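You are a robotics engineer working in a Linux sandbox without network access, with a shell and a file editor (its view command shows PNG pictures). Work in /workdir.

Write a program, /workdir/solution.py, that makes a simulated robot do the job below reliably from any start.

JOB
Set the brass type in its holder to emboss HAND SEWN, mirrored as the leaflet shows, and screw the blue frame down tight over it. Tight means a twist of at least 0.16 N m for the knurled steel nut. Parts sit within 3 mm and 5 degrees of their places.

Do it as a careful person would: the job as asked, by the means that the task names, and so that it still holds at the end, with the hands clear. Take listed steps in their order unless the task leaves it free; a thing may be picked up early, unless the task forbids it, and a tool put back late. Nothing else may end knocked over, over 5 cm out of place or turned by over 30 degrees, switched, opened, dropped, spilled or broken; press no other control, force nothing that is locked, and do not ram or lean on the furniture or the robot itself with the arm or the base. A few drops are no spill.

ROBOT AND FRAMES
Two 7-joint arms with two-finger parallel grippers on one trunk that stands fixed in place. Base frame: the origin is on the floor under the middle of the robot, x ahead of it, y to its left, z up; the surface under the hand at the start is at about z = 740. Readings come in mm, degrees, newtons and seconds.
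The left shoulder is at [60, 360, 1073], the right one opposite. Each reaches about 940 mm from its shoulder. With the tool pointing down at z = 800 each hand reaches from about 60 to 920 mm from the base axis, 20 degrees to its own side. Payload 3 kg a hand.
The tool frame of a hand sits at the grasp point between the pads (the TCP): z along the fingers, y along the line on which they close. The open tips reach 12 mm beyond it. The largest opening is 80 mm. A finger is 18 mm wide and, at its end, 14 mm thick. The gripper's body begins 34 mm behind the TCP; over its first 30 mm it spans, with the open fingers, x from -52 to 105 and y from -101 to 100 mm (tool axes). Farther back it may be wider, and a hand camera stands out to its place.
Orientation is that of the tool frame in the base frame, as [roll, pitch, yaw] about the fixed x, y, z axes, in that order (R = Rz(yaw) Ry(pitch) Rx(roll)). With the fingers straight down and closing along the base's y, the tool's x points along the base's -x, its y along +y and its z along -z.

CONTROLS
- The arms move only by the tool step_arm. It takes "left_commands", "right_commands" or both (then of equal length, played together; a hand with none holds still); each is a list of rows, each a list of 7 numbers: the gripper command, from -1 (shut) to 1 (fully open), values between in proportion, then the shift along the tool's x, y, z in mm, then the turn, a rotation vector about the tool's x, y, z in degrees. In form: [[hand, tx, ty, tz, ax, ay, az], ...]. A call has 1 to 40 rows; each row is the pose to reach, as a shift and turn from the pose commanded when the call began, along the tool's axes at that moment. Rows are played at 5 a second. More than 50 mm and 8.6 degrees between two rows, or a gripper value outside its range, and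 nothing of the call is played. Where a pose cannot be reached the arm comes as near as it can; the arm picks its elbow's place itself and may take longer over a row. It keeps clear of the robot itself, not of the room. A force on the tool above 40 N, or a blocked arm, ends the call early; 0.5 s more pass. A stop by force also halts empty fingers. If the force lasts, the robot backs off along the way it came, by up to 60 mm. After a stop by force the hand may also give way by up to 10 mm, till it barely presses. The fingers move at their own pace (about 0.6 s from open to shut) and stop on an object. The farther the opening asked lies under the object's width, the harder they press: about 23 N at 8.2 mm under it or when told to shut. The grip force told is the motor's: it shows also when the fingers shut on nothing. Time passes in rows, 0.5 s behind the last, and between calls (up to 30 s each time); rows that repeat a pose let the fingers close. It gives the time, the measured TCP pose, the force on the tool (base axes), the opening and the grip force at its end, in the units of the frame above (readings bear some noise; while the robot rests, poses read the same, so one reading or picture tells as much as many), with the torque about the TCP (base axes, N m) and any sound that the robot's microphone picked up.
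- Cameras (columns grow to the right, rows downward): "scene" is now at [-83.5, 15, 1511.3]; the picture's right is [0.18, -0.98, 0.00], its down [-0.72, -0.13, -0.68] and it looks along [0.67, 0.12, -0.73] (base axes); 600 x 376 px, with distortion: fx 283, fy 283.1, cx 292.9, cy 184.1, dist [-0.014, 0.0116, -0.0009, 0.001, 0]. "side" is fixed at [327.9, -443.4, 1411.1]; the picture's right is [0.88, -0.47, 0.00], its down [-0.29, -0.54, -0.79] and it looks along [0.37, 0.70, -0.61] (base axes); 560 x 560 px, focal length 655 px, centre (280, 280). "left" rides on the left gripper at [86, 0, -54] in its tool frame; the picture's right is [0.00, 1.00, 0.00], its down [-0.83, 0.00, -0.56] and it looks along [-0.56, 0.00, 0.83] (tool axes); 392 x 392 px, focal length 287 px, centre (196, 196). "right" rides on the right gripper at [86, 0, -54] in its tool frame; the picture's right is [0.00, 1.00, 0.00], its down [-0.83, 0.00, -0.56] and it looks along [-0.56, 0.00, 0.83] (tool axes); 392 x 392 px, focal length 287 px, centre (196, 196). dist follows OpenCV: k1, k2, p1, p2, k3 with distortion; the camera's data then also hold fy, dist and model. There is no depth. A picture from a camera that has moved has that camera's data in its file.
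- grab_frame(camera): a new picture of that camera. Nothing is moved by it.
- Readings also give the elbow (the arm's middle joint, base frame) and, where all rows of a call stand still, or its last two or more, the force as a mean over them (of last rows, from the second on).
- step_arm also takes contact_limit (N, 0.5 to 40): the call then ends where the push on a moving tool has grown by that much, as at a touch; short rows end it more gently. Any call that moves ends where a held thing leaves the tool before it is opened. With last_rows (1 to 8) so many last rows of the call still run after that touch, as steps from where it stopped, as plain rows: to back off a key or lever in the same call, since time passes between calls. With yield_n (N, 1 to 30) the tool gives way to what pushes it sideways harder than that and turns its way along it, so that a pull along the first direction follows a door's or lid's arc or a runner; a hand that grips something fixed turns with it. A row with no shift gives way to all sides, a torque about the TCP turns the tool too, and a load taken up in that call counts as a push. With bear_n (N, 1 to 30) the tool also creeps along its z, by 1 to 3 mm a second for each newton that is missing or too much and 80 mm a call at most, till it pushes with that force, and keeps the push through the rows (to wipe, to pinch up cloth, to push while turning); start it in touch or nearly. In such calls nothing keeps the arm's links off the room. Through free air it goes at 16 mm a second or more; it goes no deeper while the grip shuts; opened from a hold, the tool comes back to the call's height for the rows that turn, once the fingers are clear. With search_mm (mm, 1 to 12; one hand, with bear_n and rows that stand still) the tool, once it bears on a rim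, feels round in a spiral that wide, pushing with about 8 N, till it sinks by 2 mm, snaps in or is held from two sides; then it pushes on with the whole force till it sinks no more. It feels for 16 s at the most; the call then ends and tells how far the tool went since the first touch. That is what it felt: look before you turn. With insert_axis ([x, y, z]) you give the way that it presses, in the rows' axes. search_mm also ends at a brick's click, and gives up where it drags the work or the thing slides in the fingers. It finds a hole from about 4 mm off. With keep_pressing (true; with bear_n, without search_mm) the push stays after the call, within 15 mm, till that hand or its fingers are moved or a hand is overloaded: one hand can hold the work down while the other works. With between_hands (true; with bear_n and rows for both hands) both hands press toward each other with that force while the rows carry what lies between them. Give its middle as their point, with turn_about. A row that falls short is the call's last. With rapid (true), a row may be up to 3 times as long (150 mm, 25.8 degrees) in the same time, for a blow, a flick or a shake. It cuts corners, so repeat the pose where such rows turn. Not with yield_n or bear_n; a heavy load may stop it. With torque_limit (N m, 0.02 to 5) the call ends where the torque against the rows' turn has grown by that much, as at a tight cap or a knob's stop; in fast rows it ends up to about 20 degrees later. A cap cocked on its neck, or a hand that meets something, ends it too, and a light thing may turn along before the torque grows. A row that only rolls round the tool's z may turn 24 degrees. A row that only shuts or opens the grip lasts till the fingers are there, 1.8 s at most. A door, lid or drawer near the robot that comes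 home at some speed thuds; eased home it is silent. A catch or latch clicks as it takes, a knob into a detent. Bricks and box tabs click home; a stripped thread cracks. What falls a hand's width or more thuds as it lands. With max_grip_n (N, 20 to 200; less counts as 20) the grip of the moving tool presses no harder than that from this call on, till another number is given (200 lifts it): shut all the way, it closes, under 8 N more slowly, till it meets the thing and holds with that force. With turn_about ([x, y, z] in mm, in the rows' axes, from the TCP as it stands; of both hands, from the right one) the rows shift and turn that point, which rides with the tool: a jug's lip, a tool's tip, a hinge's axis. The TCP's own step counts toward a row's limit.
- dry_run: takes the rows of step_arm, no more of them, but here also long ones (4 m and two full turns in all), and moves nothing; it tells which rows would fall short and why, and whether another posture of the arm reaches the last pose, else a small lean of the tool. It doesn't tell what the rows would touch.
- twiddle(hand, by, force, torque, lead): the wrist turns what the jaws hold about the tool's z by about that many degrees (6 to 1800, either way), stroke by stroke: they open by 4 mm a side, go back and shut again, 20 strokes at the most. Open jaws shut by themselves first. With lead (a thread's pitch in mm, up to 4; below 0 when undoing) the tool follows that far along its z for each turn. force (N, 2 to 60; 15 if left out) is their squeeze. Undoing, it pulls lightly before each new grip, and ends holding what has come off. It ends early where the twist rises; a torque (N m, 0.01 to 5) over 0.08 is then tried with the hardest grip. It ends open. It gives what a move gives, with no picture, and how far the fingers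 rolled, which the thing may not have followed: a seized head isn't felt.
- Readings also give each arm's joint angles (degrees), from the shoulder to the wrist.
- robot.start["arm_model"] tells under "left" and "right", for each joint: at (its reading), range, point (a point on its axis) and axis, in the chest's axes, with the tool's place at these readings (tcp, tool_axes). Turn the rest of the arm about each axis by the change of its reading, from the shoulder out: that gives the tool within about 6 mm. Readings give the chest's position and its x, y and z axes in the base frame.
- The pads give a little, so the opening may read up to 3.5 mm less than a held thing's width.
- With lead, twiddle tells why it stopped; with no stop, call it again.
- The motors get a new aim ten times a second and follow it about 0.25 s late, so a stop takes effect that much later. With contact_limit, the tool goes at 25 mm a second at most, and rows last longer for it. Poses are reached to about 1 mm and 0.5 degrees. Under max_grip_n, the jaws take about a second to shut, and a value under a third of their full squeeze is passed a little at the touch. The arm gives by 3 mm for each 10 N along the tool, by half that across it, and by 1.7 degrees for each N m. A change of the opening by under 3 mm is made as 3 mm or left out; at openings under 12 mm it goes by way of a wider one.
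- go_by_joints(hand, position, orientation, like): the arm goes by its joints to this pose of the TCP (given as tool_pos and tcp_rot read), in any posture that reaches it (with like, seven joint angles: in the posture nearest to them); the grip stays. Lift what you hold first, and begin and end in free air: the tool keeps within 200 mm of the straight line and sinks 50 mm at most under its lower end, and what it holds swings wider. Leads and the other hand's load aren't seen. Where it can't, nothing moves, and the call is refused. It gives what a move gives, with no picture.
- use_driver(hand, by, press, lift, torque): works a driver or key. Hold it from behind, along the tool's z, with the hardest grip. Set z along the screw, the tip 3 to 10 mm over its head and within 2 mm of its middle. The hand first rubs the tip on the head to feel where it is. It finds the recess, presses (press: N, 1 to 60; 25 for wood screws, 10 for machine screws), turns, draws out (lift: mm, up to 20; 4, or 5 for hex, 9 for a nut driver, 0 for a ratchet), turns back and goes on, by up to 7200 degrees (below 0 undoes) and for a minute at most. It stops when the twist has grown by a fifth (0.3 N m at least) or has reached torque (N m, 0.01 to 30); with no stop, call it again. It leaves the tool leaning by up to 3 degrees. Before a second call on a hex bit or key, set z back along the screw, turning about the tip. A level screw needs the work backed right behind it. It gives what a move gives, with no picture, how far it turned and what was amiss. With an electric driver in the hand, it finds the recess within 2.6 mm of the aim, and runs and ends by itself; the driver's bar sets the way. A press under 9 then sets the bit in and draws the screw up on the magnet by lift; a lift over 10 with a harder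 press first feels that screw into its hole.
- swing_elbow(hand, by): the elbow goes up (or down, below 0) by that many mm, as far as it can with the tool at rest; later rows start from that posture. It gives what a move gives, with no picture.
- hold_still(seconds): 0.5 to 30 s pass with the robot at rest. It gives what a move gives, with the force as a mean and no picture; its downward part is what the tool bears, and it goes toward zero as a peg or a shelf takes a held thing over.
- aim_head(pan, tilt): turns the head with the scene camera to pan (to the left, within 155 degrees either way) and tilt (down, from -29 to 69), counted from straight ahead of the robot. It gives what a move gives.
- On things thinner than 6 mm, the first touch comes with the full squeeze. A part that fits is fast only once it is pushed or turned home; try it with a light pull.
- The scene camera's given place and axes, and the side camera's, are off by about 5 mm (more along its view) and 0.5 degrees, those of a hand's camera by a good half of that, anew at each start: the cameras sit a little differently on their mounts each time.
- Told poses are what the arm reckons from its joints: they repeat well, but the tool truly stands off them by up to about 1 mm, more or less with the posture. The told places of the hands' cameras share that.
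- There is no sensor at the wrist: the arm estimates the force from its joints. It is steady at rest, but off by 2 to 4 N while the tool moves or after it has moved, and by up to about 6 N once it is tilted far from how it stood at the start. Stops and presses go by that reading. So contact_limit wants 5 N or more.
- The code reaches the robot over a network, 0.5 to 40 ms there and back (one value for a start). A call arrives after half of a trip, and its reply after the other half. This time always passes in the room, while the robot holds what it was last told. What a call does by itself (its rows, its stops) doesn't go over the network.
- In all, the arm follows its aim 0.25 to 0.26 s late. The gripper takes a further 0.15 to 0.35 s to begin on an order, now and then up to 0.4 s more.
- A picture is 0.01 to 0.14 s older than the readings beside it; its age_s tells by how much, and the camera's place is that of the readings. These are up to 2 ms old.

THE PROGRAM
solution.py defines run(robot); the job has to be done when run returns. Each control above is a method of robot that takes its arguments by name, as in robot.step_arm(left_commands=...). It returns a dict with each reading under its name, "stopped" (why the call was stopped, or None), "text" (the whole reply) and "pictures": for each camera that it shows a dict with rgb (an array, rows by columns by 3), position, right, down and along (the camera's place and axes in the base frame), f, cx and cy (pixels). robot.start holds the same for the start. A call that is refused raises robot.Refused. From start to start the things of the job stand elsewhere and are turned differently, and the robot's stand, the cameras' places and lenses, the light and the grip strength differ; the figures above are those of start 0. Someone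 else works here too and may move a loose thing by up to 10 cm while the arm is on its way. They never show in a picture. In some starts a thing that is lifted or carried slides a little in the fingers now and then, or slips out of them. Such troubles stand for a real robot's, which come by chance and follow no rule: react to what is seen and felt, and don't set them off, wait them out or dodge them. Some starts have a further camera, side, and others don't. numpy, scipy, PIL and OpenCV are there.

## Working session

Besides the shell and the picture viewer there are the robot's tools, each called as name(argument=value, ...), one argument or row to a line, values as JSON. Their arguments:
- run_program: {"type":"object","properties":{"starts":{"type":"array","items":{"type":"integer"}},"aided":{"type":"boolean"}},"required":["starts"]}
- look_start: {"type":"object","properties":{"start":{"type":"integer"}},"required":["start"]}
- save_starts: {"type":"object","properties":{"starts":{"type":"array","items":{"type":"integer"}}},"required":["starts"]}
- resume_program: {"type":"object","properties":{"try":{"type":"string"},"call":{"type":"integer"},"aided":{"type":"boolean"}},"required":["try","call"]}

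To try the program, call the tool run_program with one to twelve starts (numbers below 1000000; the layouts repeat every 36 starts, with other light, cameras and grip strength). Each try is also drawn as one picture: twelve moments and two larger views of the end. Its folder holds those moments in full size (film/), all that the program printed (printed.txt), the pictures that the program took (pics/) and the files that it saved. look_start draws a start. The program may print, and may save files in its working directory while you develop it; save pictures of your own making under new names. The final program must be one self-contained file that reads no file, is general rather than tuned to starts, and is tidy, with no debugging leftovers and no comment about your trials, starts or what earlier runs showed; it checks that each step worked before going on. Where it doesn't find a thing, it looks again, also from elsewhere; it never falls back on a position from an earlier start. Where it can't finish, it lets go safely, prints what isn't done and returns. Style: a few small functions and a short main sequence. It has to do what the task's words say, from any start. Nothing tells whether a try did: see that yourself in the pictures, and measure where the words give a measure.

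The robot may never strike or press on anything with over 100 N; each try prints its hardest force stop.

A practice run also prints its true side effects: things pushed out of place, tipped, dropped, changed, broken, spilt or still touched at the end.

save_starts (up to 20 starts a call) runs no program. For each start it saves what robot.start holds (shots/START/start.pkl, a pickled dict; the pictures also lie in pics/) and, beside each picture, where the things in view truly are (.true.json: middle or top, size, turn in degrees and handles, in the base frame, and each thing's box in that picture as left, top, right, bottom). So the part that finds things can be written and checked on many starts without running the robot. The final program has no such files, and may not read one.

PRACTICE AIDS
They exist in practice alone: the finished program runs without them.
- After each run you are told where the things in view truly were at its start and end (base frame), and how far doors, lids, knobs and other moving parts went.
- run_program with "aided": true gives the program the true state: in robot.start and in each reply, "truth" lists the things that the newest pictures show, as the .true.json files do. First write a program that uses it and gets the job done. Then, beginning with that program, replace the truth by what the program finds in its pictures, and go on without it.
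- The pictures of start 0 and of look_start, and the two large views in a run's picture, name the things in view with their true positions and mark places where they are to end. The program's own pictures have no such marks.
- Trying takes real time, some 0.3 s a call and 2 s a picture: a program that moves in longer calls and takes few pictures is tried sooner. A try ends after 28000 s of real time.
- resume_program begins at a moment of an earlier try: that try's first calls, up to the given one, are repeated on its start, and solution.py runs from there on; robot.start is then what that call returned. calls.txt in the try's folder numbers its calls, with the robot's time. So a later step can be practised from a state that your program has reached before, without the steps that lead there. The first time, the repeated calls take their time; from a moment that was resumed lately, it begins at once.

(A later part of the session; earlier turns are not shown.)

```bash
cd /workdir && wc -l src/*.py && cat src/g_bench.py
```

```text
  118 src/a_base.py
   77 src/b_view.py
  168 src/c_shapes.py
  103 src/d_arm.py
   70 src/e_find.py
  158 src/f_parts.py
  215 src/g_bench.py
  194 src/h_handle.py
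  260 src/i_job.py
 1363 total

# ---------------------------------------------------------------- the bench

def filled(corners, spacing):
    """Points all over the faces of a box."""
    low, high = corners.min(0), corners.max(0)
    points = grid(*[np.linspace(a, b, int((b - a) / spacing) + 2) for a, b in zip(low, high)])
    return points[((points == low) | (points == high)).any(1)]


HAND = np.concatenate([filled(box(52, 204, -60, -36), 10), filled(box(66, 204, -105, -60), 14),
                       filled(box(24, 50, -100, -47, x=-42), 10), filled(box(100, 140, -150, -105, y=-20), 20),
                       filled(box(100, 100, -290, -150), 30),
                       apply(shift(86, 0, -54) @ turn(y=-34), filled(box(26, 30, -22, 0), 8))])
FINGERS = np.r_[filled(box(20, 15, -9, 12, y=7.5), 4), filled(box(22, 20, -36, -20, y=17), 7)]


def clearance(heights, tool, opening):
    """How far the hand stays above a map of heights."""
    fingers = FINGERS + [0, opening / 2, 0]
    points = apply(tool, np.r_[HAND, fingers, fingers * [1, -1, 1]]) - MAP[0, 0]
    cells = np.clip(np.int32(points[:, :2].round()), 0, np.array(heights.shape) - 1)
    return np.min(points[:, 2] - heights[tuple(cells.T)])


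def raised(heights, bodies):
    """A map of heights, in cells of 1 mm, with these convex bodies standing on it."""
    tops = np.zeros_like(heights)
    for body in sorted((body - MAP[0, 0] for body in bodies), key=lambda body: body[:, 2].max()):
        paint(tops, body[:, 1::-1], body[:, 2].max())
    return np.maximum(heights, tops)


class Bench:
    """The two arms, and what is known of the things before them."""

    def __init__(self, robot):
        self.left, self.right = self.arms = [Arm(robot, "left"), Arm(robot, "right")]
        self.holder = self.frame = self.leaflet = None
        self.loose = []                 # blocks and nuts that lie about
        self.fitted = []                # parts on the holder, each with its pose in the holder's frame
        self.spots = []                 # places that are still to be looked at
        self.needed = list(ROW) + ["nut", "nut"]
        self.outlooks = cycle([(0, 0), (60, -25), (-60, -50)])      # how each overview is shifted and turned
        self.bare = None                # the map of bare table top
        self.ground = np.zeros(np.int32(np.array(MAP.shape[:2]) * CELL), np.float32)

    def map_ground(self, views):
        """Notes the bare table top, and the heights of what stays on it: trays, the frame's rest and the leaflet."""
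        self.bare = np.uint8(chart(views, "table", TRAY / 2) > 0.5)
        trays = cv2.morphologyEx(np.uint8(chart(views, "table", TRAY) < 0.5), cv2.MORPH_OPEN, np.ones((28, 28)))
        x, y, _ = np.moveaxis(apply(inv(self.leaflet.pose), MAP), 2, 0)
        leaflet = np.clip((y + 6) * 2.75, 0, 270) * (abs(x) < 218)
        ground = cv2.resize(np.float32(np.maximum(trays * TRAY, leaflet)), self.ground.shape[::-1], interpolation=cv2.INTER_NEAREST)
        self.ground = raised(ground, [apply(self.frame.pose, body) for body in FRAME_REST])

    def things(self):
        fitted = [Thing(part.name, part.shape, self.holder.pose @ place) for part, place in self.fitted]
        return [self.holder] + [self.frame] * (self.frame is not None) + self.loose + fitted

    def heights(self, without):
        bodies = [apply(t.pose, body) for t in self.things() if t is not without for body in t.shape.bodies]
        return raised(self.ground, bodies + [circle(20, 40 if kind == "block" else 19) + spot for kind, spot in self.spots])

    def route(self, arm, start, goal):
        """Poses that lead up from start, across well clear of the leaflet, and down to goal."""
        height = max(TRAVEL, min(start[2, 3], goal[2, 3]))
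        ends = [at([*pose[:2, 3], max(height, pose[2, 3])], pose) for pose in (start, goal)]
        across = arm.path(*ends)
        halfway = across[len(across) // 2].copy()
        halfway[2, 3] = max(end[2, 3] for end in ends)
        for back in (0, 50, 100, 150):
            stops = [start, ends[0], *(shift(x=-back) @ pose for pose in (ends[0], halfway, ends[1])), ends[1], goal]
            if gap(at([*start[:2, 3], goal[2, 3]], start), goal) < 8 and swing(start, goal) < 8:
                stops = [start, goal]
            poses = [pose for a, b in zip(stops, stops[1:]) if not np.allclose(a, b, atol=0.01) for pose in arm.path(a, b)]
            if all(clearance(self.ground, pose, arm.opening) > 0 for pose in poses if pose[2, 3] >= TRAVEL):
                break
        return poses + [goal]

    def park(self, arm):
        """Brings an arm to its rest; by its joints from high up, where it cannot follow the straight way."""
        if gap(arm.pose, arm.rest) < 30 and not arm.wound:
            return
        if arm.play(self.route(arm, arm.aim, arm.rest)):
            arm.move(at([*arm.pose[:2, 3], arm.rest[2, 3]], arm.pose))
        if arm.pose[2, 3] < TABLE + 250:
            raise Trouble(f"the {arm.name} arm does not get to its rest")
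        arm.unwind()

    def make_way(self, arm):
        self.park(self.right if arm is self.left else self.left)

    def can_visit(self, arm, goals):
        if not all(map(arm.reaches, goals)):
            return False
        self.make_way(arm)
        if arm.wound:
            self.park(arm)
        return arm.can_follow([pose for a, b in zip([arm.aim] + goals, goals) for pose in self.route(arm, a, b)])

    def travel(self, arm, goal):
        """Brings an arm to a pose in free air, with the other one out of its way."""
        self.make_way(arm)
        stopped = arm.play(self.route(arm, arm.aim, goal) + [goal] * 2)
        arm.aim = arm.pose
        if stopped:
            raise Trouble(f"the {arm.name} arm did not get where it should: {stopped}")

    def views(self, arm, poses):
        views = []
        for pose in poses:
            arm.opening = SHUT if arm.load else 80.0
            self.travel(arm, pose)
            views.append(arm.look())
        return views


# ---------------------------------------------------------------- looking

def overview(bench, aside, yaw):
    """Pictures of the whole work place, from high up."""
    views = []
    for arm, near, far in ((bench.right, 60, -180), (bench.left, 540, 300)):
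        corners = ((600, near), (400, near), (400, far), (600, far))
        views += bench.views(arm, [shift(x, y + aside, TABLE + 260) @ turn(z=yaw * arm.side) @ DOWN for x, y in corners])
    return views


def look_around(bench, arm, thing):
    """Pictures from three sides of the end of a long thing that is nearer to an arm."""
    over = min(apply(thing.pose, [[-90, 0, 95], [90, 0, 95]]), key=lambda end: np.linalg.norm(end - arm.shoulder))
    poses = [shift(*over) @ turn(z=arm.easy_yaw(over) + yaw) @ DOWN for yaw in (110, 0, -110)]
    return bench.views(arm, [pose for pose in poses if bench.can_visit(arm, [pose])])


def survey(bench):
    """Finds the leaflet and the frame, sets the cameras right by that, finds the holder and notes where parts may lie."""
    views = overview(bench, *next(bench.outlooks))
    bench.leaflet, bench.frame = find_leaflet(views), find_frame(views)
    bench.map_ground(views)
    close = [view for arm in bench.arms for view in look_around(bench, arm, bench.frame)]
    if calibrate(bench.arms, bench.frame, views + close) < 0.7:
        raise Trouble("the pictures of the frame do not agree")
    bench.leaflet, bench.holder = find_leaflet(views), find_holder(views + close)
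    bench.map_ground(views)
    note_spots(bench, views)


def note_spots(bench, views, near=None):
    """Lists the places that show a part of which nothing is known yet: all on this work place, or those near a point."""
    def is_new(spot):
        known = [t.middle for t in bench.things() if t.shape not in (HOLDER, FRAME)] + [place for _, place in bench.spots]
        return all(np.linalg.norm((spot - place)[:2]) > 15 for place in known)

    for view in views:
        view.ignore(bench.leaflet)
    spots = [(kind, spot) for kind, spot in find_spots(views) if is_new(spot)]
    if near is None:
        spots = ranked((spot[1], kind, spot) for kind, spot in spots if abs(spot[1] - bench.holder.middle[1]) < 485)
    else:
        spots = ranked((-np.linalg.norm((spot - near)[:2]), kind, spot) for kind, spot in spots)
        spots = [found for found in spots if found[0] > -220]
    bench.spots = [(kind, spot) for _, kind, spot in spots] + bench.spots


def looks_at(bench, point, distance=1.0):
    """Pairs of pictures of a point, each from other sides, as far as the hands get there."""
    arms = sorted(bench.arms, key=lambda arm: gap(arm.pose, shift(*point)))
    for pitch, yaw, arm in product((0, 15, 30), (0, -45, 45, -80, 80), arms):
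        frame = shift(*point[:2], TABLE + 16) @ turn(z=heading(point - arm.shoulder) + yaw) @ turn(y=-pitch)
        eyes = np.array([(-50, -25, 134), (-120, 25, 134)]) * (distance + pitch / 120)
        poses = [frame @ shift(*eye + [86, 0, -54]) @ DOWN for eye in eyes]
        if all(clearance(bench.ground, pose, 80) > 12 for pose in poses) and bench.can_visit(arm, poses):
            yield bench.views(arm, poses)


def look_over(bench, point):
    """Pictures of the surroundings of a point."""
    for views in looks_at(bench, point, 2.3):
        return views
    return overview(bench, *next(bench.outlooks))


def inspect(bench, kind, spot):
    """Takes a close look at a spot, from two sides if need be, and notes the part that lies there."""
    for views in islice(looks_at(bench, spot), 2):
        part = (find_nut if kind == "nut" else find_block)(spot, views)
        if part:
            if not any(thing.covers(part.middle) for thing in bench.things()):
                bench.loose.append(part)
            return


def lacking(bench, kind):
    """Whether more nuts, or more blocks, are needed than are known."""
    known = Counter(part.name for part in bench.loose)
    missing = Counter(bench.needed) - known
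    nuts = missing.pop("nut", 0)
    return nuts > 0 if kind == "nut" else sum(missing.values()) > known[UNREAD]


def find_parts(bench, name):
    """The loose parts of this name; for a sign that shows nowhere, the unread blocks, the nearest in width first."""
    for attempt in range(4):
        if attempt:
            note_spots(bench, overview(bench, *next(bench.outlooks)))
        while wanted := [k for k, (kind, _) in enumerate(bench.spots) if lacking(bench, kind)]:
            inspect(bench, *bench.spots.pop(wanted[0]))
        parts = [(-gap(part.pose, bench.holder.pose), part) for part in bench.loose if part.name == name]
        if not parts and name != "nut":
            parts = [(-abs(np.ptp(p.shape.corners[:, 0]) - SIGNS[name][0]), p) for p in bench.loose if p.name == UNREAD]
        if parts:
            return [part for _, part in ranked(parts)]
    raise Missing(f"no {name} was found")
```

```bash
cd /workdir && cat src/h_handle.py
```

```text
# ---------------------------------------------------------------- taking things up and setting them down

# How a block may be set down: upright, on an edge of its foot from which it rights itself, or on one of its sides.
ATTITUDES = [turn(), turn(x=20), turn(x=-20), turn(y=90), turn(y=-90), turn(x=100), turn(x=-100)]
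BLOCK_GRIP, NUT_GRIP = 25.0, 13.6       # height of the TCP over a part's sole
HELD = (1, 0.3, 0.2, 0.4, 0.5, 0.3)     # the spread of a held thing's pose, in the tool's axes
SLID = (4, 0.3, 2, 0.4, 6, 0.3)         # the same, if it has slid between the fingers


@dataclass
class Grasp:
    arm: Arm
    tool: np.ndarray
    opening: float
    grip: np.ndarray                    # the tool's pose in the thing's frame


def workable(tool, roll=0.6):
    """Whether the hand points down enough, with its camera not too low."""
    return abs(tool[2, 1]) < roll and -0.66 < tool[2, 0] < 0.88 and tool[2, 2] < -0.45


def grasp_at(arm, heights, pose, grip, opening, slack):
    """The grasp with this grip, lifted by up to slack to clear what is about; None if there is none."""
    tool = pose @ grip
    if not arm.reaches(tool):
        return None
    lift = max(0, 1.2 - min(clearance(heights, tool @ shift(z=back), opening) for back in (0, -16)))
    tool = shift(z=lift) @ tool
    return Grasp(arm, tool, opening, inv(pose) @ tool) if lift <= slack else None


def square_grips(part, pose):
    """Grips on two opposite sides of a part, each with a cost and an attitude in which it can set the part down."""
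    nut = part.name == "nut"
    for spin, lean in product(range(0, 360, 30 if nut else 90), range(-180, 180, 5)):
        grip = shift(z=NUT_GRIP if nut else BLOCK_GRIP) @ turn(z=spin) @ turn(y=lean) @ DOWN
        if workable(pose @ grip):
            for attitude in ATTITUDES[:1] if nut else ATTITUDES:
                if workable(attitude @ grip, 0.1):
                    yield tilt(attitude) + 10 * (spin % 180 > 0 and not nut), grip, attitude


def loose_grips(part, pose):
    """Grips from any side, which do for carrying a part as it lies; each with a cost and that attitude."""
    x, y, _ = apply(pose, part.shape.middle)
    top, attitude = apply(pose, part.shape.corners)[:, 2].max(), at([0, 0, 0], pose)
    for yaw, lean, aside in product(range(0, 360, 10), range(-40, 61, 10), (0, -8, 8)):
        grip = inv(pose) @ shift(x, y, top - 5) @ turn(z=yaw) @ shift(x=lean / 6 + aside) @ turn(y=lean) @ DOWN
        yield 150 + 6 * abs(aside) + 3 * np.degrees(np.arccos(abs(grip[:3, 1]).max() - 1e-9)), grip, attitude


def ways_to_move(bench, part, pose, heights):
    """Grasps on a part that lies at pose, each with the attitude in which it can be set down; the best first."""
    top = apply(pose, part.shape.corners)[:, 2].max()
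    ways = [(4 * play - cost - tilt(pose @ grip @ DOWN) / 2, play, grip, attitude)
            for cost, grip, attitude in [*square_grips(part, pose), *loose_grips(part, pose)] for play in (9, 4)]
    for (_, play, grip, attitude), arm in product(ranked(ways), bench.arms):
        span = 2 * abs(apply(inv(grip), part.shape.corners)[:, 1]).max()
        tip = apply(pose @ grip, [[9, 0, 12], [-9, 0, 12]])[:, 2].min()
        grasp = grasp_at(arm, heights, pose, grip, span + play, top - 7 - tip)
        if grasp:
            yield grasp, attitude


def free_places(bench, heights):
    """Points on the bare table with room around them, before both arms; the best first."""
    bare = bench.bare * (cv2.resize(heights, MAP.shape[1::-1], interpolation=cv2.INTER_AREA) == 0)
    room = np.minimum(cv2.distanceTransform(np.uint8(bare), cv2.DIST_L2, 5) * CELL, 110)
    worth = np.where(room > 45, room - np.linalg.norm(MAP[..., :2] - [450, 60], axis=2) / 3, -999)
    return peaks(np.float32(worth), -60, 50)[:6]


def resting_places(bench, part, attitude, heights):
    """Poses in which to leave a part in this attitude, so that the left hand can go on with it."""
    low = apply(attitude, part.shape.corners)[:, 2].min() - part.shape.corners[:, 2].min()
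    centred = at(-apply(attitude, part.shape.middle) * [1, 1, 0] - [0, 0, low], attitude)
    upright = tilt(attitude) < 50
    for place in free_places(bench, heights):
        if upright:
            best = heading(bench.holder.pose[:, 0]) - heading(attitude[:, 0])
        else:
            best = bench.left.easy_yaw(place) - 70 - heading(attitude[:, 2])
        for yaw in sorted(range(-150, 181, 30), key=abs)[:12 if upright else 5]:
            pose = shift(*place) @ turn(z=best + yaw) @ centred
            if upright or any(tilt(then) < tilt(attitude) - 45 for _, then in islice(ways_to_move(bench, part, pose, heights), 1)):
                yield pose


def take(bench, thing, grasp):
    """Takes a thing up, after a last look at where it is."""
    arm, approach = grasp.arm, inv(thing.pose) @ grasp.tool
    arm.opening = grasp.opening
    bench.travel(arm, shift(z=50) @ grasp.tool)
    pose, met = fit(thing.shape, thing.pose, [arm.look()], FLAT, reaches=(7, 5, 4, 3, 2))
    if met < 0.4 or gap(pose, thing.pose) > 6:
        raise Lost(thing, f"the {thing.name} is no longer where it was")
    thing.pose = pose
    tool = pose @ approach
    if arm.play(arm.path(arm.aim, tool @ shift(z=-16), 12) + arm.path(tool @ shift(z=-16), tool, 6) + [tool] * 2, contact_limit=12):
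        raise Lost(thing, f"the fingers met something on their way to the {thing.name}")
    arm.set_fingers(SHUT)
    if not 8 < arm.width < grasp.opening - 2:
        raise Lost(thing, f"the fingers did not shut on the {thing.name}")
    x, _, z, _ = inv(tool) @ arm.pose[:, 3]
    arm.load, arm.grip = thing, grasp.grip @ shift(x, 0, z)
    bench.loose = [part for part in bench.loose if part is not thing]


def check_grip(arm, view):
    """Measures how the load sits in the fingers now. Returns the share of its edges that are met."""
    def fitted(spread, doubt, x, z=0, lean=0):
        start = view.tool @ shift(x, 0, z) @ turn(y=lean) @ inv(arm.grip)
        pose, met = fit(arm.load.shape, start, [view], spread, view.tool, (8, 6, 4, 3, 2))
        return met - doubt - swing(view.tool, pose @ arm.grip) / 200, met, pose

    fits = [fitted(HELD, 0, x) for x in (-1.5, 0, 1.5)]
    _, met, pose = best_of(fits + [fitted(SLID, 0.1, *start) for start in grid([-3, 0, 3], [0, 4, 8], [-20, 0, 20])])
    arm.grip = inv(pose) @ view.tool
    return met


def let_go(bench, arm, opening):
    """Takes the push off the hand as it opens, and lifts it."""
    arm.load, arm.opening = None, opening
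    arm.play([arm.pose] * 2)
    bench.travel(arm, shift(z=45) @ arm.aim)


def set_down(bench, arm, pose):
    """Sets the load on the table at pose, and looks how it came to rest."""
    part = arm.load
    bench.travel(arm, shift(z=12) @ pose @ arm.grip)
    arm.move(shift(z=-3) @ pose @ arm.grip, 1.5, contact_limit=7)
    let_go(bench, arm, arm.width + 12)
    if part.name == "frame":
        bench.frame = part
    else:
        inspect(bench, "nut" if part.name == "nut" else "block", np.r_[apply(pose, part.shape.middle)[:2], TABLE])


def find_place(bench, grasp, poses, heights, visits):
    """The first of the poses at which the arm can let go of what it holds, after these visits."""
    for pose in poses:
        there = grasp_at(grasp.arm, heights, pose, grasp.grip, grasp.opening, 3 if tilt(pose) < 30 else 10)
        if there and bench.can_visit(grasp.arm, visits + [there.tool]):
            return there.tool @ inv(grasp.grip)
    return None


def put_aside(bench, arm):
    """Stands the load on a free place of the table; the frame goes back to where it lay."""
    part, heights = arm.load, bench.heights(arm.load)
    poses = [part.pose] if part.name == "frame" else resting_places(bench, part, turn(), heights)
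    pose = find_place(bench, Grasp(arm, arm.pose, arm.width + 8, arm.grip), poses, heights, [])
    if pose is None:
        raise Missing(f"there is no room for the {part.name}")
    set_down(bench, arm, pose)


def restage(bench, part):
    """Moves a part to where the left hand can take it better, standing it up if that can be done.

    Returns whether there was a way to do so.
    """
    heights, places = bench.heights(part), {}
    for grasp, attitude in ways_to_move(bench, part, part.pose, heights):
        if not bench.can_visit(grasp.arm, [grasp.tool]):
            continue
        if id(attitude) not in places:
            places[id(attitude)] = list(islice(resting_places(bench, part, attitude, heights), 24 if tilt(attitude) < 50 else 8))
        pose = find_place(bench, grasp, places[id(attitude)], heights, [grasp.tool])
        if pose is not None:
            take(bench, part, grasp)
            set_down(bench, grasp.arm, pose)
            return True
    return False


def fetch(bench, name, choices):
    """Gets a part into the left hand. choices(part) lists the grips that will do, each with the pose it is to go to."""
    for _ in range(6):
        parts = find_parts(bench, name)
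        for part in (part for part in parts if part.name == name):
            heights = bench.heights(part)
            for play, (grip, goal) in product((10, 6), choices(part)):
                grasp = workable(part.pose @ grip) and grasp_at(bench.left, heights, part.pose, grip, 21 + play, 2)
                if grasp and clearance(bench.ground, goal @ grip, 30) > 0 and bench.can_visit(bench.left, [grasp.tool, goal @ grip]):
                    take(bench, part, grasp)
                    return goal
        if not any(restage(bench, part) for part in parts):
            raise Lost(parts[0], f"the {name} cannot be grasped where it seems to lie")
    raise Trouble(f"the {name} did not come to hand")
```

```bash
cd /workdir && cat src/i_job.py
```

```text
# ---------------------------------------------------------------- the job

def sight_holder(bench, view):
    """Measures where the holder's long edges run in a picture. Its ends show too little to go by."""
    pose = bench.holder.pose
    others = [(t.shape, t.pose) for t in bench.things()[1:]] + [(view.arm.load.shape, view.tool @ inv(view.arm.grip))]
    fits = [fit(HOLDER, pose, [view], (0.01, 2, 0.01, 0.01, 0.01, yaw), pose, (6, 4, 3, 2), others) for yaw in (0.01, 1)]
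    pose, met = fits[0] if fits[0][1] > fits[1][1] - 0.06 else fits[1]
    if met < 0.3:
        raise Lost(bench.holder, "the holder is no longer where it was")
    bench.holder.pose = pose


def sight_stud(bench, view, side):
    """Measures where a stud stands out of the frame, and moves the holder's place to suit."""
    foot = apply(bench.holder.pose, [side * STUD, 0, DECK + 5])
    start = shift(*foot) @ turn(z=heading(view.camera[:3, 3] - foot))
    met, pose = best_of(fit(STUD_END, start @ shift(x, y), [view], (3, 3, 0.01, 0.01, 0.01, 0.01), reaches=(4, 3, 2))[::-1]
                        for x, y in grid([-2, 0, 2], [-2, 0, 2]))
    if met < 0.5:
        raise Lost(bench.holder, "the holder is no longer where it was")
    bench.holder.pose = pose @ inv(start) @ bench.holder.pose


def hover(bench, place, above):
    """Brings the load near a place on the holder, and measures how it is held. Returns the picture."""
    arm = bench.left
    bench.travel(arm, bench.holder.pose @ shift(*above) @ place @ arm.grip)
    view = arm.look()
    if check_grip(arm, view) < 0.3:
        raise Trouble(f"the {arm.load.name} sits badly in the fingers")
    return view


def lower(bench, place, start, tries, step, margin, force=9):
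    """Lowers the load from start above a place on the holder, at each of these offsets till it sinks to within margin.

    Returns the height over the place at which it seems to sit.
    """
    arm = bench.left
    for x, y in tries:
        goal = bench.holder.pose @ shift(x, y) @ place @ arm.grip
        arm.move(shift(z=start) @ goal)
        arm.move(shift(z=-1) @ goal, step, contact_limit=force)
        height = (inv(bench.holder.pose) @ arm.pose @ inv(arm.grip) - place)[2, 3]
        if height < margin:
            return height
        arm.move(shift(z=start - height) @ arm.aim)
    raise Trouble(f"the {arm.load.name} does not go down")


def seated(bench, thing, place, slack=2.8):
    """Whether a thing sits in its place on the holder, by one picture or else by two. If so, it is noted there."""
    arm, goal, views = bench.left, bench.holder.pose @ place, []
    others = [(t.shape, t.pose) for t in bench.things()]
    for pose in (arm.aim, shift(z=10) @ arm.aim @ shift(x=-15, y=30)):
        views += bench.views(arm, [pose])
        down, up = [fit(thing.shape, goal, views, (2, 2, play, play, play, 2), reaches=(7, 5, 4, 3, 2), blocked=others)
                    for play in (0.3, 2)]
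        thing.pose, met = down if down[1] > up[1] - 0.1 else up
        if met > 0.35 and gap(thing.pose, goal) < slack and tilt(thing.pose) < 5:
            bench.fitted.append((thing, place))
            return True
    return False


def set_block(bench, index):
    """Sets a block in the channel, close against the one before it."""
    arm, sign = bench.left, ROW[index]
    width = SIGNS[sign][0]
    slot = shift(sum(SIGNS[s][0] for s in ROW[:index]) + (width - CHANNEL) / 2, 0, FLOOR)
    aside = np.clip(10.5 - width / 2, 0, 3.5) if index else 0

    def choices(block):
        places = [slot @ turn(z=spin) for spin in ((0, 180) if sign in SYMMETRIC else (0,))]
        tools = [slot @ shift(aside, 0, BLOCK_GRIP) @ turn(z=spin) @ DOWN for spin in (0, 180)]
        pairs = [(inv(place) @ tool, bench.holder.pose @ place) for tool in tools for place in places]
        return sorted(pairs, key=lambda pair: max(arm.strain(block.pose @ pair[0]), arm.strain(pair[1] @ pair[0])))

    goal = fetch(bench, sign, choices)
    place = inv(bench.holder.pose) @ goal
    sight_holder(bench, hover(bench, place, (0, 0, 45)))
    last = index == len(ROW) - 1
    room = 0.6 if last else 3
    height = lower(bench, place, 36, [(room + x, y) for x, y in ((0, 0), (1, 0), (0, 1), (0, -1), (-1, 0))], 5, 5)
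    if not last:
        arm.move(bench.holder.pose @ shift(-1.2, 0, height) @ place @ arm.grip, 1.2)
    block = arm.load
    let_go(bench, arm, 30)
    if not seated(bench, block, place):
        bench.loose.append(block)
        raise Trouble(f"the {sign} does not sit in its place")
    bench.needed.remove(sign)


def set_frame(bench):
    """Lays the frame over the type and onto the studs."""
    arm, frame = bench.left, bench.frame
    heights = bench.heights(frame)
    place = shift(z=DECK) @ turn(z=0 if frame.pose[:3, 0] @ bench.holder.pose[:3, 0] > 0 else 180)
    grips = [turn(z=spin) @ shift(-14, 0, 12.4) @ DOWN for spin in (0, 180)]
    grips.sort(key=lambda grip: arm.strain(frame.pose @ grip))
    grasps = [grasp_at(arm, heights, frame.pose, grip, opening, 1.5) for opening in (56, 50) for grip in grips]
    grasps = [grasp for grasp in grasps if grasp and bench.can_visit(arm, [grasp.tool, bench.holder.pose @ place @ grasp.grip])]
    if not grasps:
        raise Lost(frame, "the frame cannot be grasped where it seems to lie")
    take(bench, frame, grasps[0])
    bench.frame = None
    sight_holder(bench, hover(bench, place, (0, 60 * np.sign(apply(inv(bench.holder.pose), frame.middle)[1]), 50)))
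    arm.move(bench.holder.pose @ shift(z=45) @ place @ arm.grip)
    lower(bench, place, 26, [(0, 0), (0, 1), (0, -1), (1, 0), (-1, 0), (1, 1), (-1, -1), (1, -1), (-1, 1)], 3, 5)
    let_go(bench, arm, 54)
    if not seated(bench, frame, place):
        raise Lost(frame, "the frame does not sit in its place")


def start_nut(bench, place):
    """Feels for the tip of a stud with the held nut, till that sinks onto the thread."""
    arm = bench.left
    sight_stud(bench, hover(bench, place, (0, 0, 24)), np.sign(place[0, 3]))
    tries = np.r_[grid([0, -1.3, 1.3], [0], [0]), grid([-0.7, 0.7], [-1.2, 1.2], [0]), grid([-2.6, 2.6], [0], [0])]
    if tilt(arm.grip @ DOWN) < 6:
        lower(bench, place, 6.5, (tries @ (place @ arm.grip)[:3, :3].T)[:, :2], 1, 1.6, 6)
        check_grip(arm, arm.look())
    if tilt(arm.grip @ DOWN) > 6:
        raise Trouble("the nut sits aslant in the fingers")


def rolled(start, axis, angle, step, sink=0.0):
    """Poses that turn the tool clockwise about the upright through the point axis, as it sinks."""
    count = int(abs(angle) / step + 0.99)
    shares = np.arange(1, count + 1) / max(count, 1)
    return [shift(*axis) @ shift(z=-sink * k) @ turn(z=-angle * k) @ inv(shift(*axis)) @ start for k in shares]


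def twist(arm, point, yaw, angle, step):
    """Grips the nut afresh with the hand at a point and heading, turns it and lets go.

    Returns the twist at the end of the turn: what the wrist's reading falls by as the fingers open.
    """
    start = shift(*point) @ turn(z=arm.yaw(arm.aim)) @ DOWN
    arm.play(arm.path(arm.aim, start) + rolled(start, point, arm.yaw(start) - yaw, 22))
    arm.set_fingers(SHUT)
    if arm.width < 17:
        raise Trouble("the nut came off its stud")
    arm.play(rolled(arm.aim, point, angle, step, PITCH * angle / 360))
    held = arm.torque[2]
    arm.set_fingers(29)
    return held - arm.torque[2]


def run_down(bench, place):
    """Screws the started nut down, till several short twists have each met the twist asked for."""
    arm = bench.left
    x, y, top = (bench.holder.pose @ place)[:3, 3]
    seat, wound = TABLE + DECK + 5, arm.yaw(arm.aim)
    arm.play(rolled(arm.aim, (arm.pose @ inv(arm.grip))[:3, 3], 160, 8), bear_n=4)
    arm.load = None
    arm.set_fingers(29)
    for height in np.arange(top - 0.5, seat - 0.3, -PITCH * STROKE / 360):
        twist(arm, [x, y, height + NUT_GRIP + 1], wound, STROKE, 19)
    point, twists = [x, y, seat + NUT_GRIP + 0.8], []
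    for _ in range(6):
        twist(arm, point, wound, STROKE, 19)
        twists += [twist(arm, point, wound - STROKE + 7.5 * k, 10, 2) for k in range(8)]
        if sum(value > TIGHT for value in twists) >= 3:
            return
    raise Missing("the nut does not get tight")


def screw_nut(bench, side):
    """Starts a nut on one of the studs, runs it down onto the frame and tightens it."""
    arm = bench.left
    stud = apply(bench.holder.pose, [side * STUD, 0, STUD_TOP - 3])
    wound = arm.easy_yaw(stud) + STROKE / 2

    def choices(nut):
        grips = [(spin, shift(z=NUT_GRIP) @ turn(z=spin) @ DOWN) for spin in range(0, 360, 15)]
        grips.sort(key=lambda g: arm.strain(nut.pose @ g[1]) + 400 * abs((nut.pose @ g[1])[2, 1]))
        return [(grip, shift(*stud) @ turn(z=wound - spin)) for spin, grip in grips]

    place = inv(bench.holder.pose) @ fetch(bench, "nut", choices)
    nut = arm.load
    start_nut(bench, place)
    run_down(bench, place)
    let_go(bench, arm, 32)
    if not seated(bench, nut, shift(side * STUD, 0, DECK + 5), 6):
        raise Missing("the nut is tight, but not down on the frame")
    bench.needed.remove("nut")


def empty_hands(bench):
    """Sets down what the hands hold and lifts them clear. Returns the things that have dropped, each with where."""
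    dropped = []
    for arm in bench.arms:
        if arm.load and arm.width < 6:
            dropped.append((arm.load, arm.pose[:3, 3]))
        elif arm.load:
            put_aside(bench, arm)
        if gap(arm.pose, arm.rest) > 30:
            let_go(bench, arm, max(arm.opening, arm.width + 8))
    return dropped


def recover(bench, trouble):
    """Empties the hands, and looks for what has gone astray."""
    astray = [(trouble.thing, trouble.thing.middle)] if isinstance(trouble, Lost) else []
    for thing, point in empty_hands(bench) + astray:
        bench.loose = [part for part in bench.loose if part is not thing]
        if thing.name == "holder":
            find_holder_again(bench)
        elif thing.name == "frame":
            bench.frame = find_fallen_frame(look_over(bench, point))
        else:
            note_spots(bench, look_over(bench, point), point)


def find_holder_again(bench):
    """Finds the holder near its old place; with the frame on it, by that frame."""
    views = look_over(bench, bench.holder.middle)
    if not any(part.name == "frame" for part, _ in bench.fitted):
        bench.holder.pose = find_holder(views).pose
        return
    pose = find_frame(views, DECK).pose @ shift(z=-DECK)
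    bench.holder.pose = pose @ turn(z=0 if pose[:3, 0] @ bench.holder.pose[:3, 0] > 0 else 180)


def persist(bench, step, *arguments):
    """Does a step, and after a mishap sets things right and does it again."""
    mishap = None
    for _ in range(12):
        try:
            if mishap:
                recover(bench, mishap)
            return step(bench, *arguments)
        except Trouble as trouble:
            print("Trying again:", trouble)
            mishap = trouble
    raise Missing("it went wrong time and again")


def run(robot):
    bench = Bench(robot)
    steps = [("the survey of the bench", survey)]
    steps += [(f"block {k + 1} ({sign})", set_block, k) for k, sign in enumerate(ROW)]
    steps += [("the frame", set_frame), ("the first nut", screw_nut, -1), ("the second nut", screw_nut, 1)]
    try:
        while steps:
            persist(bench, *steps[0][1:])
            steps.pop(0)
    except (Trouble, Missing, robot.Refused) as trouble:
        print(f"Stopped, as {trouble}. Not done:", ", ".join(step[0] for step in steps))
        with suppress(Trouble, Missing, robot.Refused):
            empty_hands(bench)
    for arm in bench.arms:
        with suppress(Trouble, robot.Refused):
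            bench.park(arm)
```

```bash
cd /workdir && cat src/a_base.py src/b_view.py src/c_shapes.py
```

```text
"""Sets brass type to emboss HAND SEWN and screws the blue frame down over it.

Lengths are in mm, angles in degrees, and poses are 4 x 4 matrices in the robot's base frame.
The left hand assembles; the right hand fetches what the left one cannot reach.
"""
from collections import Counter
from contextlib import suppress
from dataclasses import dataclass
from itertools import cycle, islice, product

import cv2
import numpy as np
from scipy.spatial import ConvexHull
from scipy.spatial.transform import Rotation

# The blocks from left to right, with the holder's handle pointing away: the text mirrored, between two diamonds.
ROW = ("diamond", "N", "W", "E", "S", "blank", "D", "N", "A", "H", "diamond")
SYMMETRIC = ("diamond", "blank", "H", "N")
PITCH = 1.0                             # of the studs' thread
STROKE = 190.0                          # by which the wrist turns a nut at a time
TIGHT = 0.16                            # N m
TABLE = 740.0
TRAY = 8.0                              # height of the trays over the table
TRAVEL = TABLE + 96                     # height of the TCP at which a load clears everything on the table


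class Trouble(Exception):
    """A step did not work, and may be tried again."""


class Lost(Trouble):
    """A thing is not where it should be."""

    def __init__(self, thing, message):
        super().__init__(message)
        self.thing = thing


class Missing(Exception):
    """The job cannot go on."""


# ---------------------------------------------------------------- poses

def shift(x=0.0, y=0.0, z=0.0):
    pose = np.eye(4)
    pose[:3, 3] = x, y, z
    return pose


def turn(x=0.0, y=0.0, z=0.0):
    """The rotation by the rotation vector (x, y, z)."""
    pose = np.eye(4)
    pose[:3, :3] = cv2.Rodrigues(np.radians([x, y, z], dtype=float))[0]
    return pose


def at(position, pose):
    """The orientation of pose, at another position."""
    pose = pose.copy()
    pose[:3, 3] = position
    return pose


def inv(pose):
    return np.linalg.inv(pose)


def apply(pose, points):
    return np.asarray(points, float) @ pose[:3, :3].T + pose[:3, 3]


def rotvec(pose):
    return Rotation.from_matrix(pose[:3, :3]).as_rotvec(degrees=True)


def unit(vectors):
    return vectors / (np.linalg.norm(vectors, axis=-1, keepdims=True) + 1e-12)


def gap(a, b):
    """The distance between the positions of two poses."""
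    return np.linalg.norm(a[:3, 3] - b[:3, 3])


def swing(a, b):
    """The angle between the orientations of two poses."""
    return np.linalg.norm(rotvec(inv(a) @ b))


def heading(vector):
    return np.degrees(np.arctan2(vector[1], vector[0]))


def wrap(angle):
    return (angle + 180) % 360 - 180


def tilt(pose):
    """The angle between the z axis of a pose and straight up."""
    return np.degrees(np.arccos(np.clip(pose[2, 2], -1, 1)))


def grid(*axes):
    return np.stack(np.meshgrid(*axes, indexing="ij"), -1).reshape(-1, len(axes)).astype(float)


def ranked(scored):
    """Tuples that begin with a score, the highest first."""
    return sorted(scored, key=lambda item: -item[0])


def best_of(scored):
    return ranked(scored)[0]


DOWN = turn(y=180)                      # fingers down, camera toward the robot


# ---------------------------------------------------------------- pictures

CELL = 2.5                              # the maps of the table top
MAP_X, MAP_Y = np.arange(150, 1250, CELL), np.arange(-600, 1000, CELL)
MAP = grid(MAP_X, MAP_Y, [TABLE]).reshape(len(MAP_X), len(MAP_Y), 3)
FINGER = [grid([-10, 10], [0, 16], [-9, 12]), np.r_[grid([-11, 11], [6, 20], [-8]), grid([-12, 12], [8, 32], [-22, -40])]]


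def paint(picture, pixels, value):
    """Fills the convex outline of some pixels."""
    cv2.fillConvexPoly(picture, cv2.convexHull(np.int32(np.clip(pixels, -2000, 2000) * 8)), value, shift=3)


class View:
    """A picture of a hand camera, with its pixels sorted by colour."""

    def __init__(self, picture, arm):
        self.arm, self.tool = arm, arm.pose
        self.told = shift(*picture["position"])
        self.told[:3, :3] = np.transpose([picture[axis] for axis in ("right", "down", "along")])
        self.focus, self.middle = picture["f"], np.array([picture["cx"], picture["cy"]]) - 0.5
        rgb = cv2.GaussianBlur(np.float32(picture["rgb"]), (0, 0), 0.6) + 3
        self.tone = np.sqrt(rgb)
        self.free = np.ones(rgb.shape[:2], np.float32)
        for part, side in product(FINGER, (-1, 1)):
            paint(self.free, self.project(apply(self.tool, (part + [0, arm.width / 2, 0]) * [1, side, 1])), 0)
        if arm.balance is None:
            green = rgb[rgb.argmax(2) == 1]
            arm.balance = np.float32([0.77, 1, 0.9] / np.median(green / green[:, 1:2], 0))
        red, green, blue = np.log(rgb * arm.balance).transpose(2, 0, 1)
        self.light = red
        red, blue = red - green, blue - green
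        self.brass = (blue < -0.25) & (red + blue < -0.17) & ((red > -0.15) | (blue < -0.4))
        self.table = (red < -0.15) & (blue < -0.03) & ~self.brass
        self.blue = (blue > 0.2) & (red < -0.08)
        self.grey = (abs(red + 0.03) < 0.13) & (abs(blue - 0.06) < 0.13)
        self.wood = (red > 0.1) & ~self.brass
        self.dark = (green < np.log(85)) & ~self.brass & ~self.table

    @property
    def camera(self):
        return self.told @ self.arm.lens

    def project(self, points):
        local = apply(inv(self.camera), points)
        return local[..., :2] / np.maximum(local[..., 2:], 1) * self.focus + self.middle

    def ignore(self, thing):
        """Leaves out the part of the picture that a thing fills."""
        local = inv(thing.pose) @ self.camera
        pixels = grid(*[range(0, size, 3) for size in self.free.shape])
        rays = np.c_[(pixels[:, ::-1] - self.middle) / self.focus, np.ones(len(pixels))]
        filled = np.zeros_like(self.free)
        filled[tuple(np.int32(pixels).T)] = thing.shape.hides(apply(local, 1000 * rays), local[:3, 3])
        self.free[cv2.dilate(filled, np.ones((9, 9))) > 0] = 0

    def sample(self, layer, points):
        """The values of a layer of the picture at a table of points."""
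        return cv2.remap(np.float32(layer), np.float32(self.project(points)), None, cv2.INTER_LINEAR)


def chart(views, layer, height):
    """A map of the share of the views that show a colour at this height over the table; NaN where none sees it."""
    points = MAP + [0, 0, height]
    shown, seen = np.moveaxis(sum(v.sample(np.dstack([getattr(v, layer) * v.free, v.free]), points) for v in views), 2, 0)
    return shown / np.where(seen > 0.5, seen, np.nan)


def peaks(values, least, apart):
    """The places on a map where it has its summits, the highest first."""
    summits = (values > least) & (values >= cv2.dilate(values, np.ones((5, 5))))
    found = []
    for place in MAP[summits][np.argsort(-values[summits])]:
        if all(np.linalg.norm(place - other) > apart for other in found):
            found.append(place)
    return found

# ---------------------------------------------------------------- shapes, and fitting them to pictures

def box(length, depth, bottom, top, x=0.0, y=0.0):
    return grid([x - length / 2, x + length / 2], [y - depth / 2, y + depth / 2], [bottom, top])


def rectangle(length, depth, z):
    return [(sx * length / 2, sy * depth / 2, z) for sx, sy in ((1, 1), (-1, 1), (-1, -1), (1, -1), (1, 1))]


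def circle(radius, z, x=0.0, count=16):
    angles = np.linspace(0, 2 * np.pi, count + 1)
    radius /= np.cos(np.pi / count) ** 0.67
    return np.c_[x + radius * np.cos(angles), radius * np.sin(angles), np.full(count + 1, z)]


class Shape:
    """Convex bodies that hide what is behind them, and points along the edges that pictures show."""

    def __init__(self, bodies, lines, spacing=2.0):
        self.bodies, self.corners = bodies, np.concatenate(bodies)
        self.middle = (self.corners.min(0) + self.corners.max(0)) / 2
        self.faces = [np.unique(ConvexHull(body).equations.round(6), axis=0) for body in bodies]
        points, ways = [], []
        for a, b in [pair for line in lines for pair in zip(np.array(line), np.array(line)[1:])]:
            count = max(1, round(np.linalg.norm(b - a) / spacing))
            points += [a + (b - a) * (k + 0.5) / count for k in range(count)]
            ways += [unit(b - a)] * count
        self.points, self.ways = np.array(points), np.array(ways)

    def hides(self, points, eye):
        """Which of the points cannot be seen from the eye."""
        hidden = np.zeros(len(points), bool)
        for faces in self.faces:
            outside, rate = points @ faces[:, :3].T + faces[:, 3] + 0.25, (eye - points) @ faces[:, :3].T + 1e-9
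            enter = np.where(rate < 0, -outside / rate, 0).max(1)
            hidden |= np.maximum(enter, 0) < np.where(rate > 0, -outside / rate, 1).min(1)
        return hidden


def block_shape(width, height):
    """A type block. Its origin lies in its sole, x runs along the row and y toward the top of its letter."""
    lines = [rectangle(width - 0.6, 26.4, 0.7), rectangle(width - 1.4, 19.6, height + 0.2)]
    for sx, sy in product((-0.5, 0.5), repeat=2):
        lines += [[(sx * width, sy * depth, z) for depth, z in ((27, 1.5), (27, 10.2), (21, 10.2), (21, height - 1))]]
        lines += [[(sx * width, sy * depth, 10.2), (0, sy * depth, 10.2)] for depth in (21, 27)]
    return Shape([box(width - 0.4, 26.6, 0.5, 10.2), box(width - 0.4, 20.6, 10.2, height - 0.3)], lines)


STUD, FLOOR, DECK, STUD_TOP = 128.5, 12.0, 23.0, 37.0        # the holder: x of the studs, and heights
CHANNEL = 184.5
HOLDER = Shape([box(287, 50, 0, FLOOR), box(12, 40, 0, 19, y=45), box(24, 60, 0, 25, y=93)]
               + [box(287, 10, 0, DECK, y=y) for y in (-20, 20)] + [box(50, 50, 0, DECK, x=x) for x in (-118.5, 118.5)]
               + [box(4, 4, 0, STUD_TOP, x=x) for x in (-STUD, STUD)],
               [rectangle(287, 50, DECK), rectangle(186.6, 29.6, DECK), rectangle(CHANNEL, 27.6, FLOOR)], 4)
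FRAME_REST = [box(225, 44, -14, 0)] + [box(30, 62, -14, 10, x=x) for x in (-103, 103)]
FRAME = Shape([box(285, 10, 0, 4.1, y=y) for y in (-17, 17)] + [box(49, 44, 0, 4.1, x=x) for x in (-118, 118)],
              [rectangle(285, 44, 3.9), rectangle(187, 23, 3.9)] + [circle(3.5, 3.9, x, 8) for x in (-STUD, STUD)], 4)
NUT = Shape([np.r_[circle(10, 0), circle(10.8, 0.9), circle(10.8, 10), circle(10, 10.8)]],
            [circle(10.1, 11, count=24), circle(11, 10.1, count=24), circle(3.5, 11, count=12)])
STUD_END = Shape([box(2, 2, 0, 8)],
                 [np.r_[circle(3, 8.4)[4:13], circle(3, 0)[12:], circle(3, 0)[1:5], circle(3, 8.4)[4:5]]], 1)
LEAFLET = Shape([np.r_[box(420, 193, -1, 0, y=96.5), box(420, 1, 264, 265, y=96.5)]],
                [[(-210, 40, 110), (-210, 0, 0), (210, 0, 0), (210, 40, 110)]], 8)


def find_edges(shape, pose, view, reach, blocked=()):
    """Looks across the visible edges of a shape, up to reach pixels, for those in the picture.

    Returns points on the edges, the pixels that each moves across its edge for a mm along x, y and z,
    how many pixels off the edge of the picture lies, and how strong that is.
    """
    eye, points = view.camera[:3, 3], apply(pose, shape.points)
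    pixels = view.project(points)
    shown = (pixels > 4).all(1) & (pixels < np.array(view.free.shape[::-1]) - 5).all(1)
    shown[shown] = view.free[tuple(np.int32(pixels[shown].round()).T[::-1])] > 0
    for other, place in [(shape, pose), *blocked]:
        shown &= ~other.hides(apply(inv(place), points), apply(inv(place), eye))
    if not shown.any():
        return np.zeros((0, 3)), np.zeros((0, 3)), np.zeros(0), np.zeros(0)
    points, pixels, ways = points[shown], pixels[shown], shape.ways[shown] @ pose[:3, :3].T
    slopes = (view.project(points[:, None] + 0.01 * np.eye(3)) - pixels[:, None]) / 0.01
    along = unit(np.einsum("nij,ni->nj", slopes, ways))
    across = along[:, ::-1] * [1, -1]
    steps = np.arange(-reach - 1, reach + 1.1, 0.25)
    lines = pixels[:, None] + steps[:, None] * across[:, None]
    tones = sum(cv2.remap(view.tone, np.float32(lines + k * along[:, None]), None, cv2.INTER_CUBIC) for k in (-1, 0, 1)) / 3
    change = np.linalg.norm(tones[:, 6:] - tones[:, :-6], axis=2)
    before, here, after, steps = change[:, :-2], change[:, 1:-1], change[:, 2:], steps[4:-4]
    summits = here * (here > before) * (here >= after)
    best = np.arange(len(points)), (summits * np.exp(-(steps / reach) ** 2)).argmax(1)
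    offsets = steps[best[1]] + np.clip((before - after)[best] / ((before + after - 2 * here)[best] - 1e-9), -1, 1) / 8
    return points, np.einsum("nij,nj->ni", slopes, across), offsets, np.clip((summits[best] - 0.15) / 0.7, 0, 1)


def levers(points, slopes, frame):
    """How the edges move in the picture for a shift (mm) and a turn (degrees) in a frame."""
    slopes = slopes @ frame[:3, :3]
    return np.c_[slopes, np.radians(np.cross(apply(inv(frame), points), slopes))]


def solve(rows, offsets, strengths, spread, so_far, scale):
    """The step that explains the offsets best, with outliers set aside and the whole way kept within its spread."""
    step, stiffness = np.zeros(len(spread)), 2 / np.square(spread)
    for width in (3 * scale, 2 * scale, scale, scale):
        weighed = rows.T * strengths / (1 + ((offsets - rows @ step) / width) ** 2)
        step = np.linalg.solve(weighed @ rows + np.diag(stiffness), weighed @ offsets - stiffness * so_far)
    return step


def fit(shape, pose, views, spread, frame=None, reaches=(5, 4, 3, 2, 2), blocked=()):
    """Moves a shape onto the edges in the views. Returns its pose and the share of its edges that are met.

    spread tells how far it is likely to be off along and about the axes of frame (the base's, if left out).
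    """
    frame = shift(*pose[:3, 3]) if frame is None else frame
    so_far = np.zeros(6)
    for reach in reaches:
        found = [find_edges(shape, pose, view, reach, blocked) for view in views]
        points, slopes, offsets, strengths = map(np.concatenate, zip(*found))
        rows = levers(points, slopes, frame)
        step = solve(rows, offsets, strengths, spread, so_far, reach / 4)
        pose, so_far = frame @ shift(*step[:3]) @ turn(*step[3:]) @ inv(frame) @ pose, so_far + step
    return pose, np.sum(strengths * np.exp(-(offsets - rows @ step) ** 2)) / (len(offsets) + 5)


FLAT = (20, 20, 0.01, 0.01, 0.01, 10)   # the spread of a thing that stands at a known height


def seek(shape, pose, views, span=4, spread=FLAT):
    """Fits a long, flat thing from starts up to span aside, so as not to be taken in by parallel edges.

    Returns its match and pose.
    """
    starts = [pose @ shift(x, y) for x, y in grid(np.arange(-span - 2, span + 3, 6), np.arange(-span, span + 1, 4))]
    return best_of(fit(shape, start, views, spread, reaches=(7, 6, 4, 3, 2))[::-1] for start in starts)


def calibrate(arms, thing, views):
    """Finds how the cameras truly sit on the hands, from a flat thing seen from several sides.

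    The thing is first fitted to each view apart. Returns the share of its edges that are then met in all.
    """
    spread = np.r_[np.tile([4, 4, 4, 0.4, 0.4, 0.4], len(arms)), FLAT]
    so_far = np.zeros(len(spread))
    for arm in arms:
        arm.lens = np.eye(4)
    views = [view for view in views if len(find_edges(thing.shape, thing.pose, view, 3)[0]) > 60]
    for apart, reach in [(True, 3)] + [(False, reach) for reach in (4, 3, 2, 2, 2)]:
        found = []
        for view in views:
            seen = seek(thing.shape, thing.pose, [view], 16, (20, 20, 8, 0.4, 0.4, 1))[1] if apart else thing.pose
            points, slopes, offsets, strengths = find_edges(thing.shape, seen, view, reach)
            offsets += np.sum(slopes * (points - apply(thing.pose @ inv(seen), points)), 1)
            rows = np.zeros((len(points), len(arms) + 1, 6))
            rows[:, arms.index(view.arm)] = -levers(points, slopes, view.camera)
            rows[:, -1] = levers(points, slopes, thing.pose)
            found.append((rows.reshape(len(points), len(spread)), offsets, strengths))
        step = solve(*map(np.concatenate, zip(*found)), spread, so_far, 3 if apart else reach / 4)
        so_far += step
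        *lenses, move = [shift(*part[:3]) @ turn(*part[3:]) for part in step.reshape(-1, 6)]
        thing.pose = thing.pose @ move
        for arm, lens in zip(arms, lenses):
            arm.lens = arm.lens @ lens
    return fit(thing.shape, thing.pose, views, FLAT, reaches=[2])[1]
```

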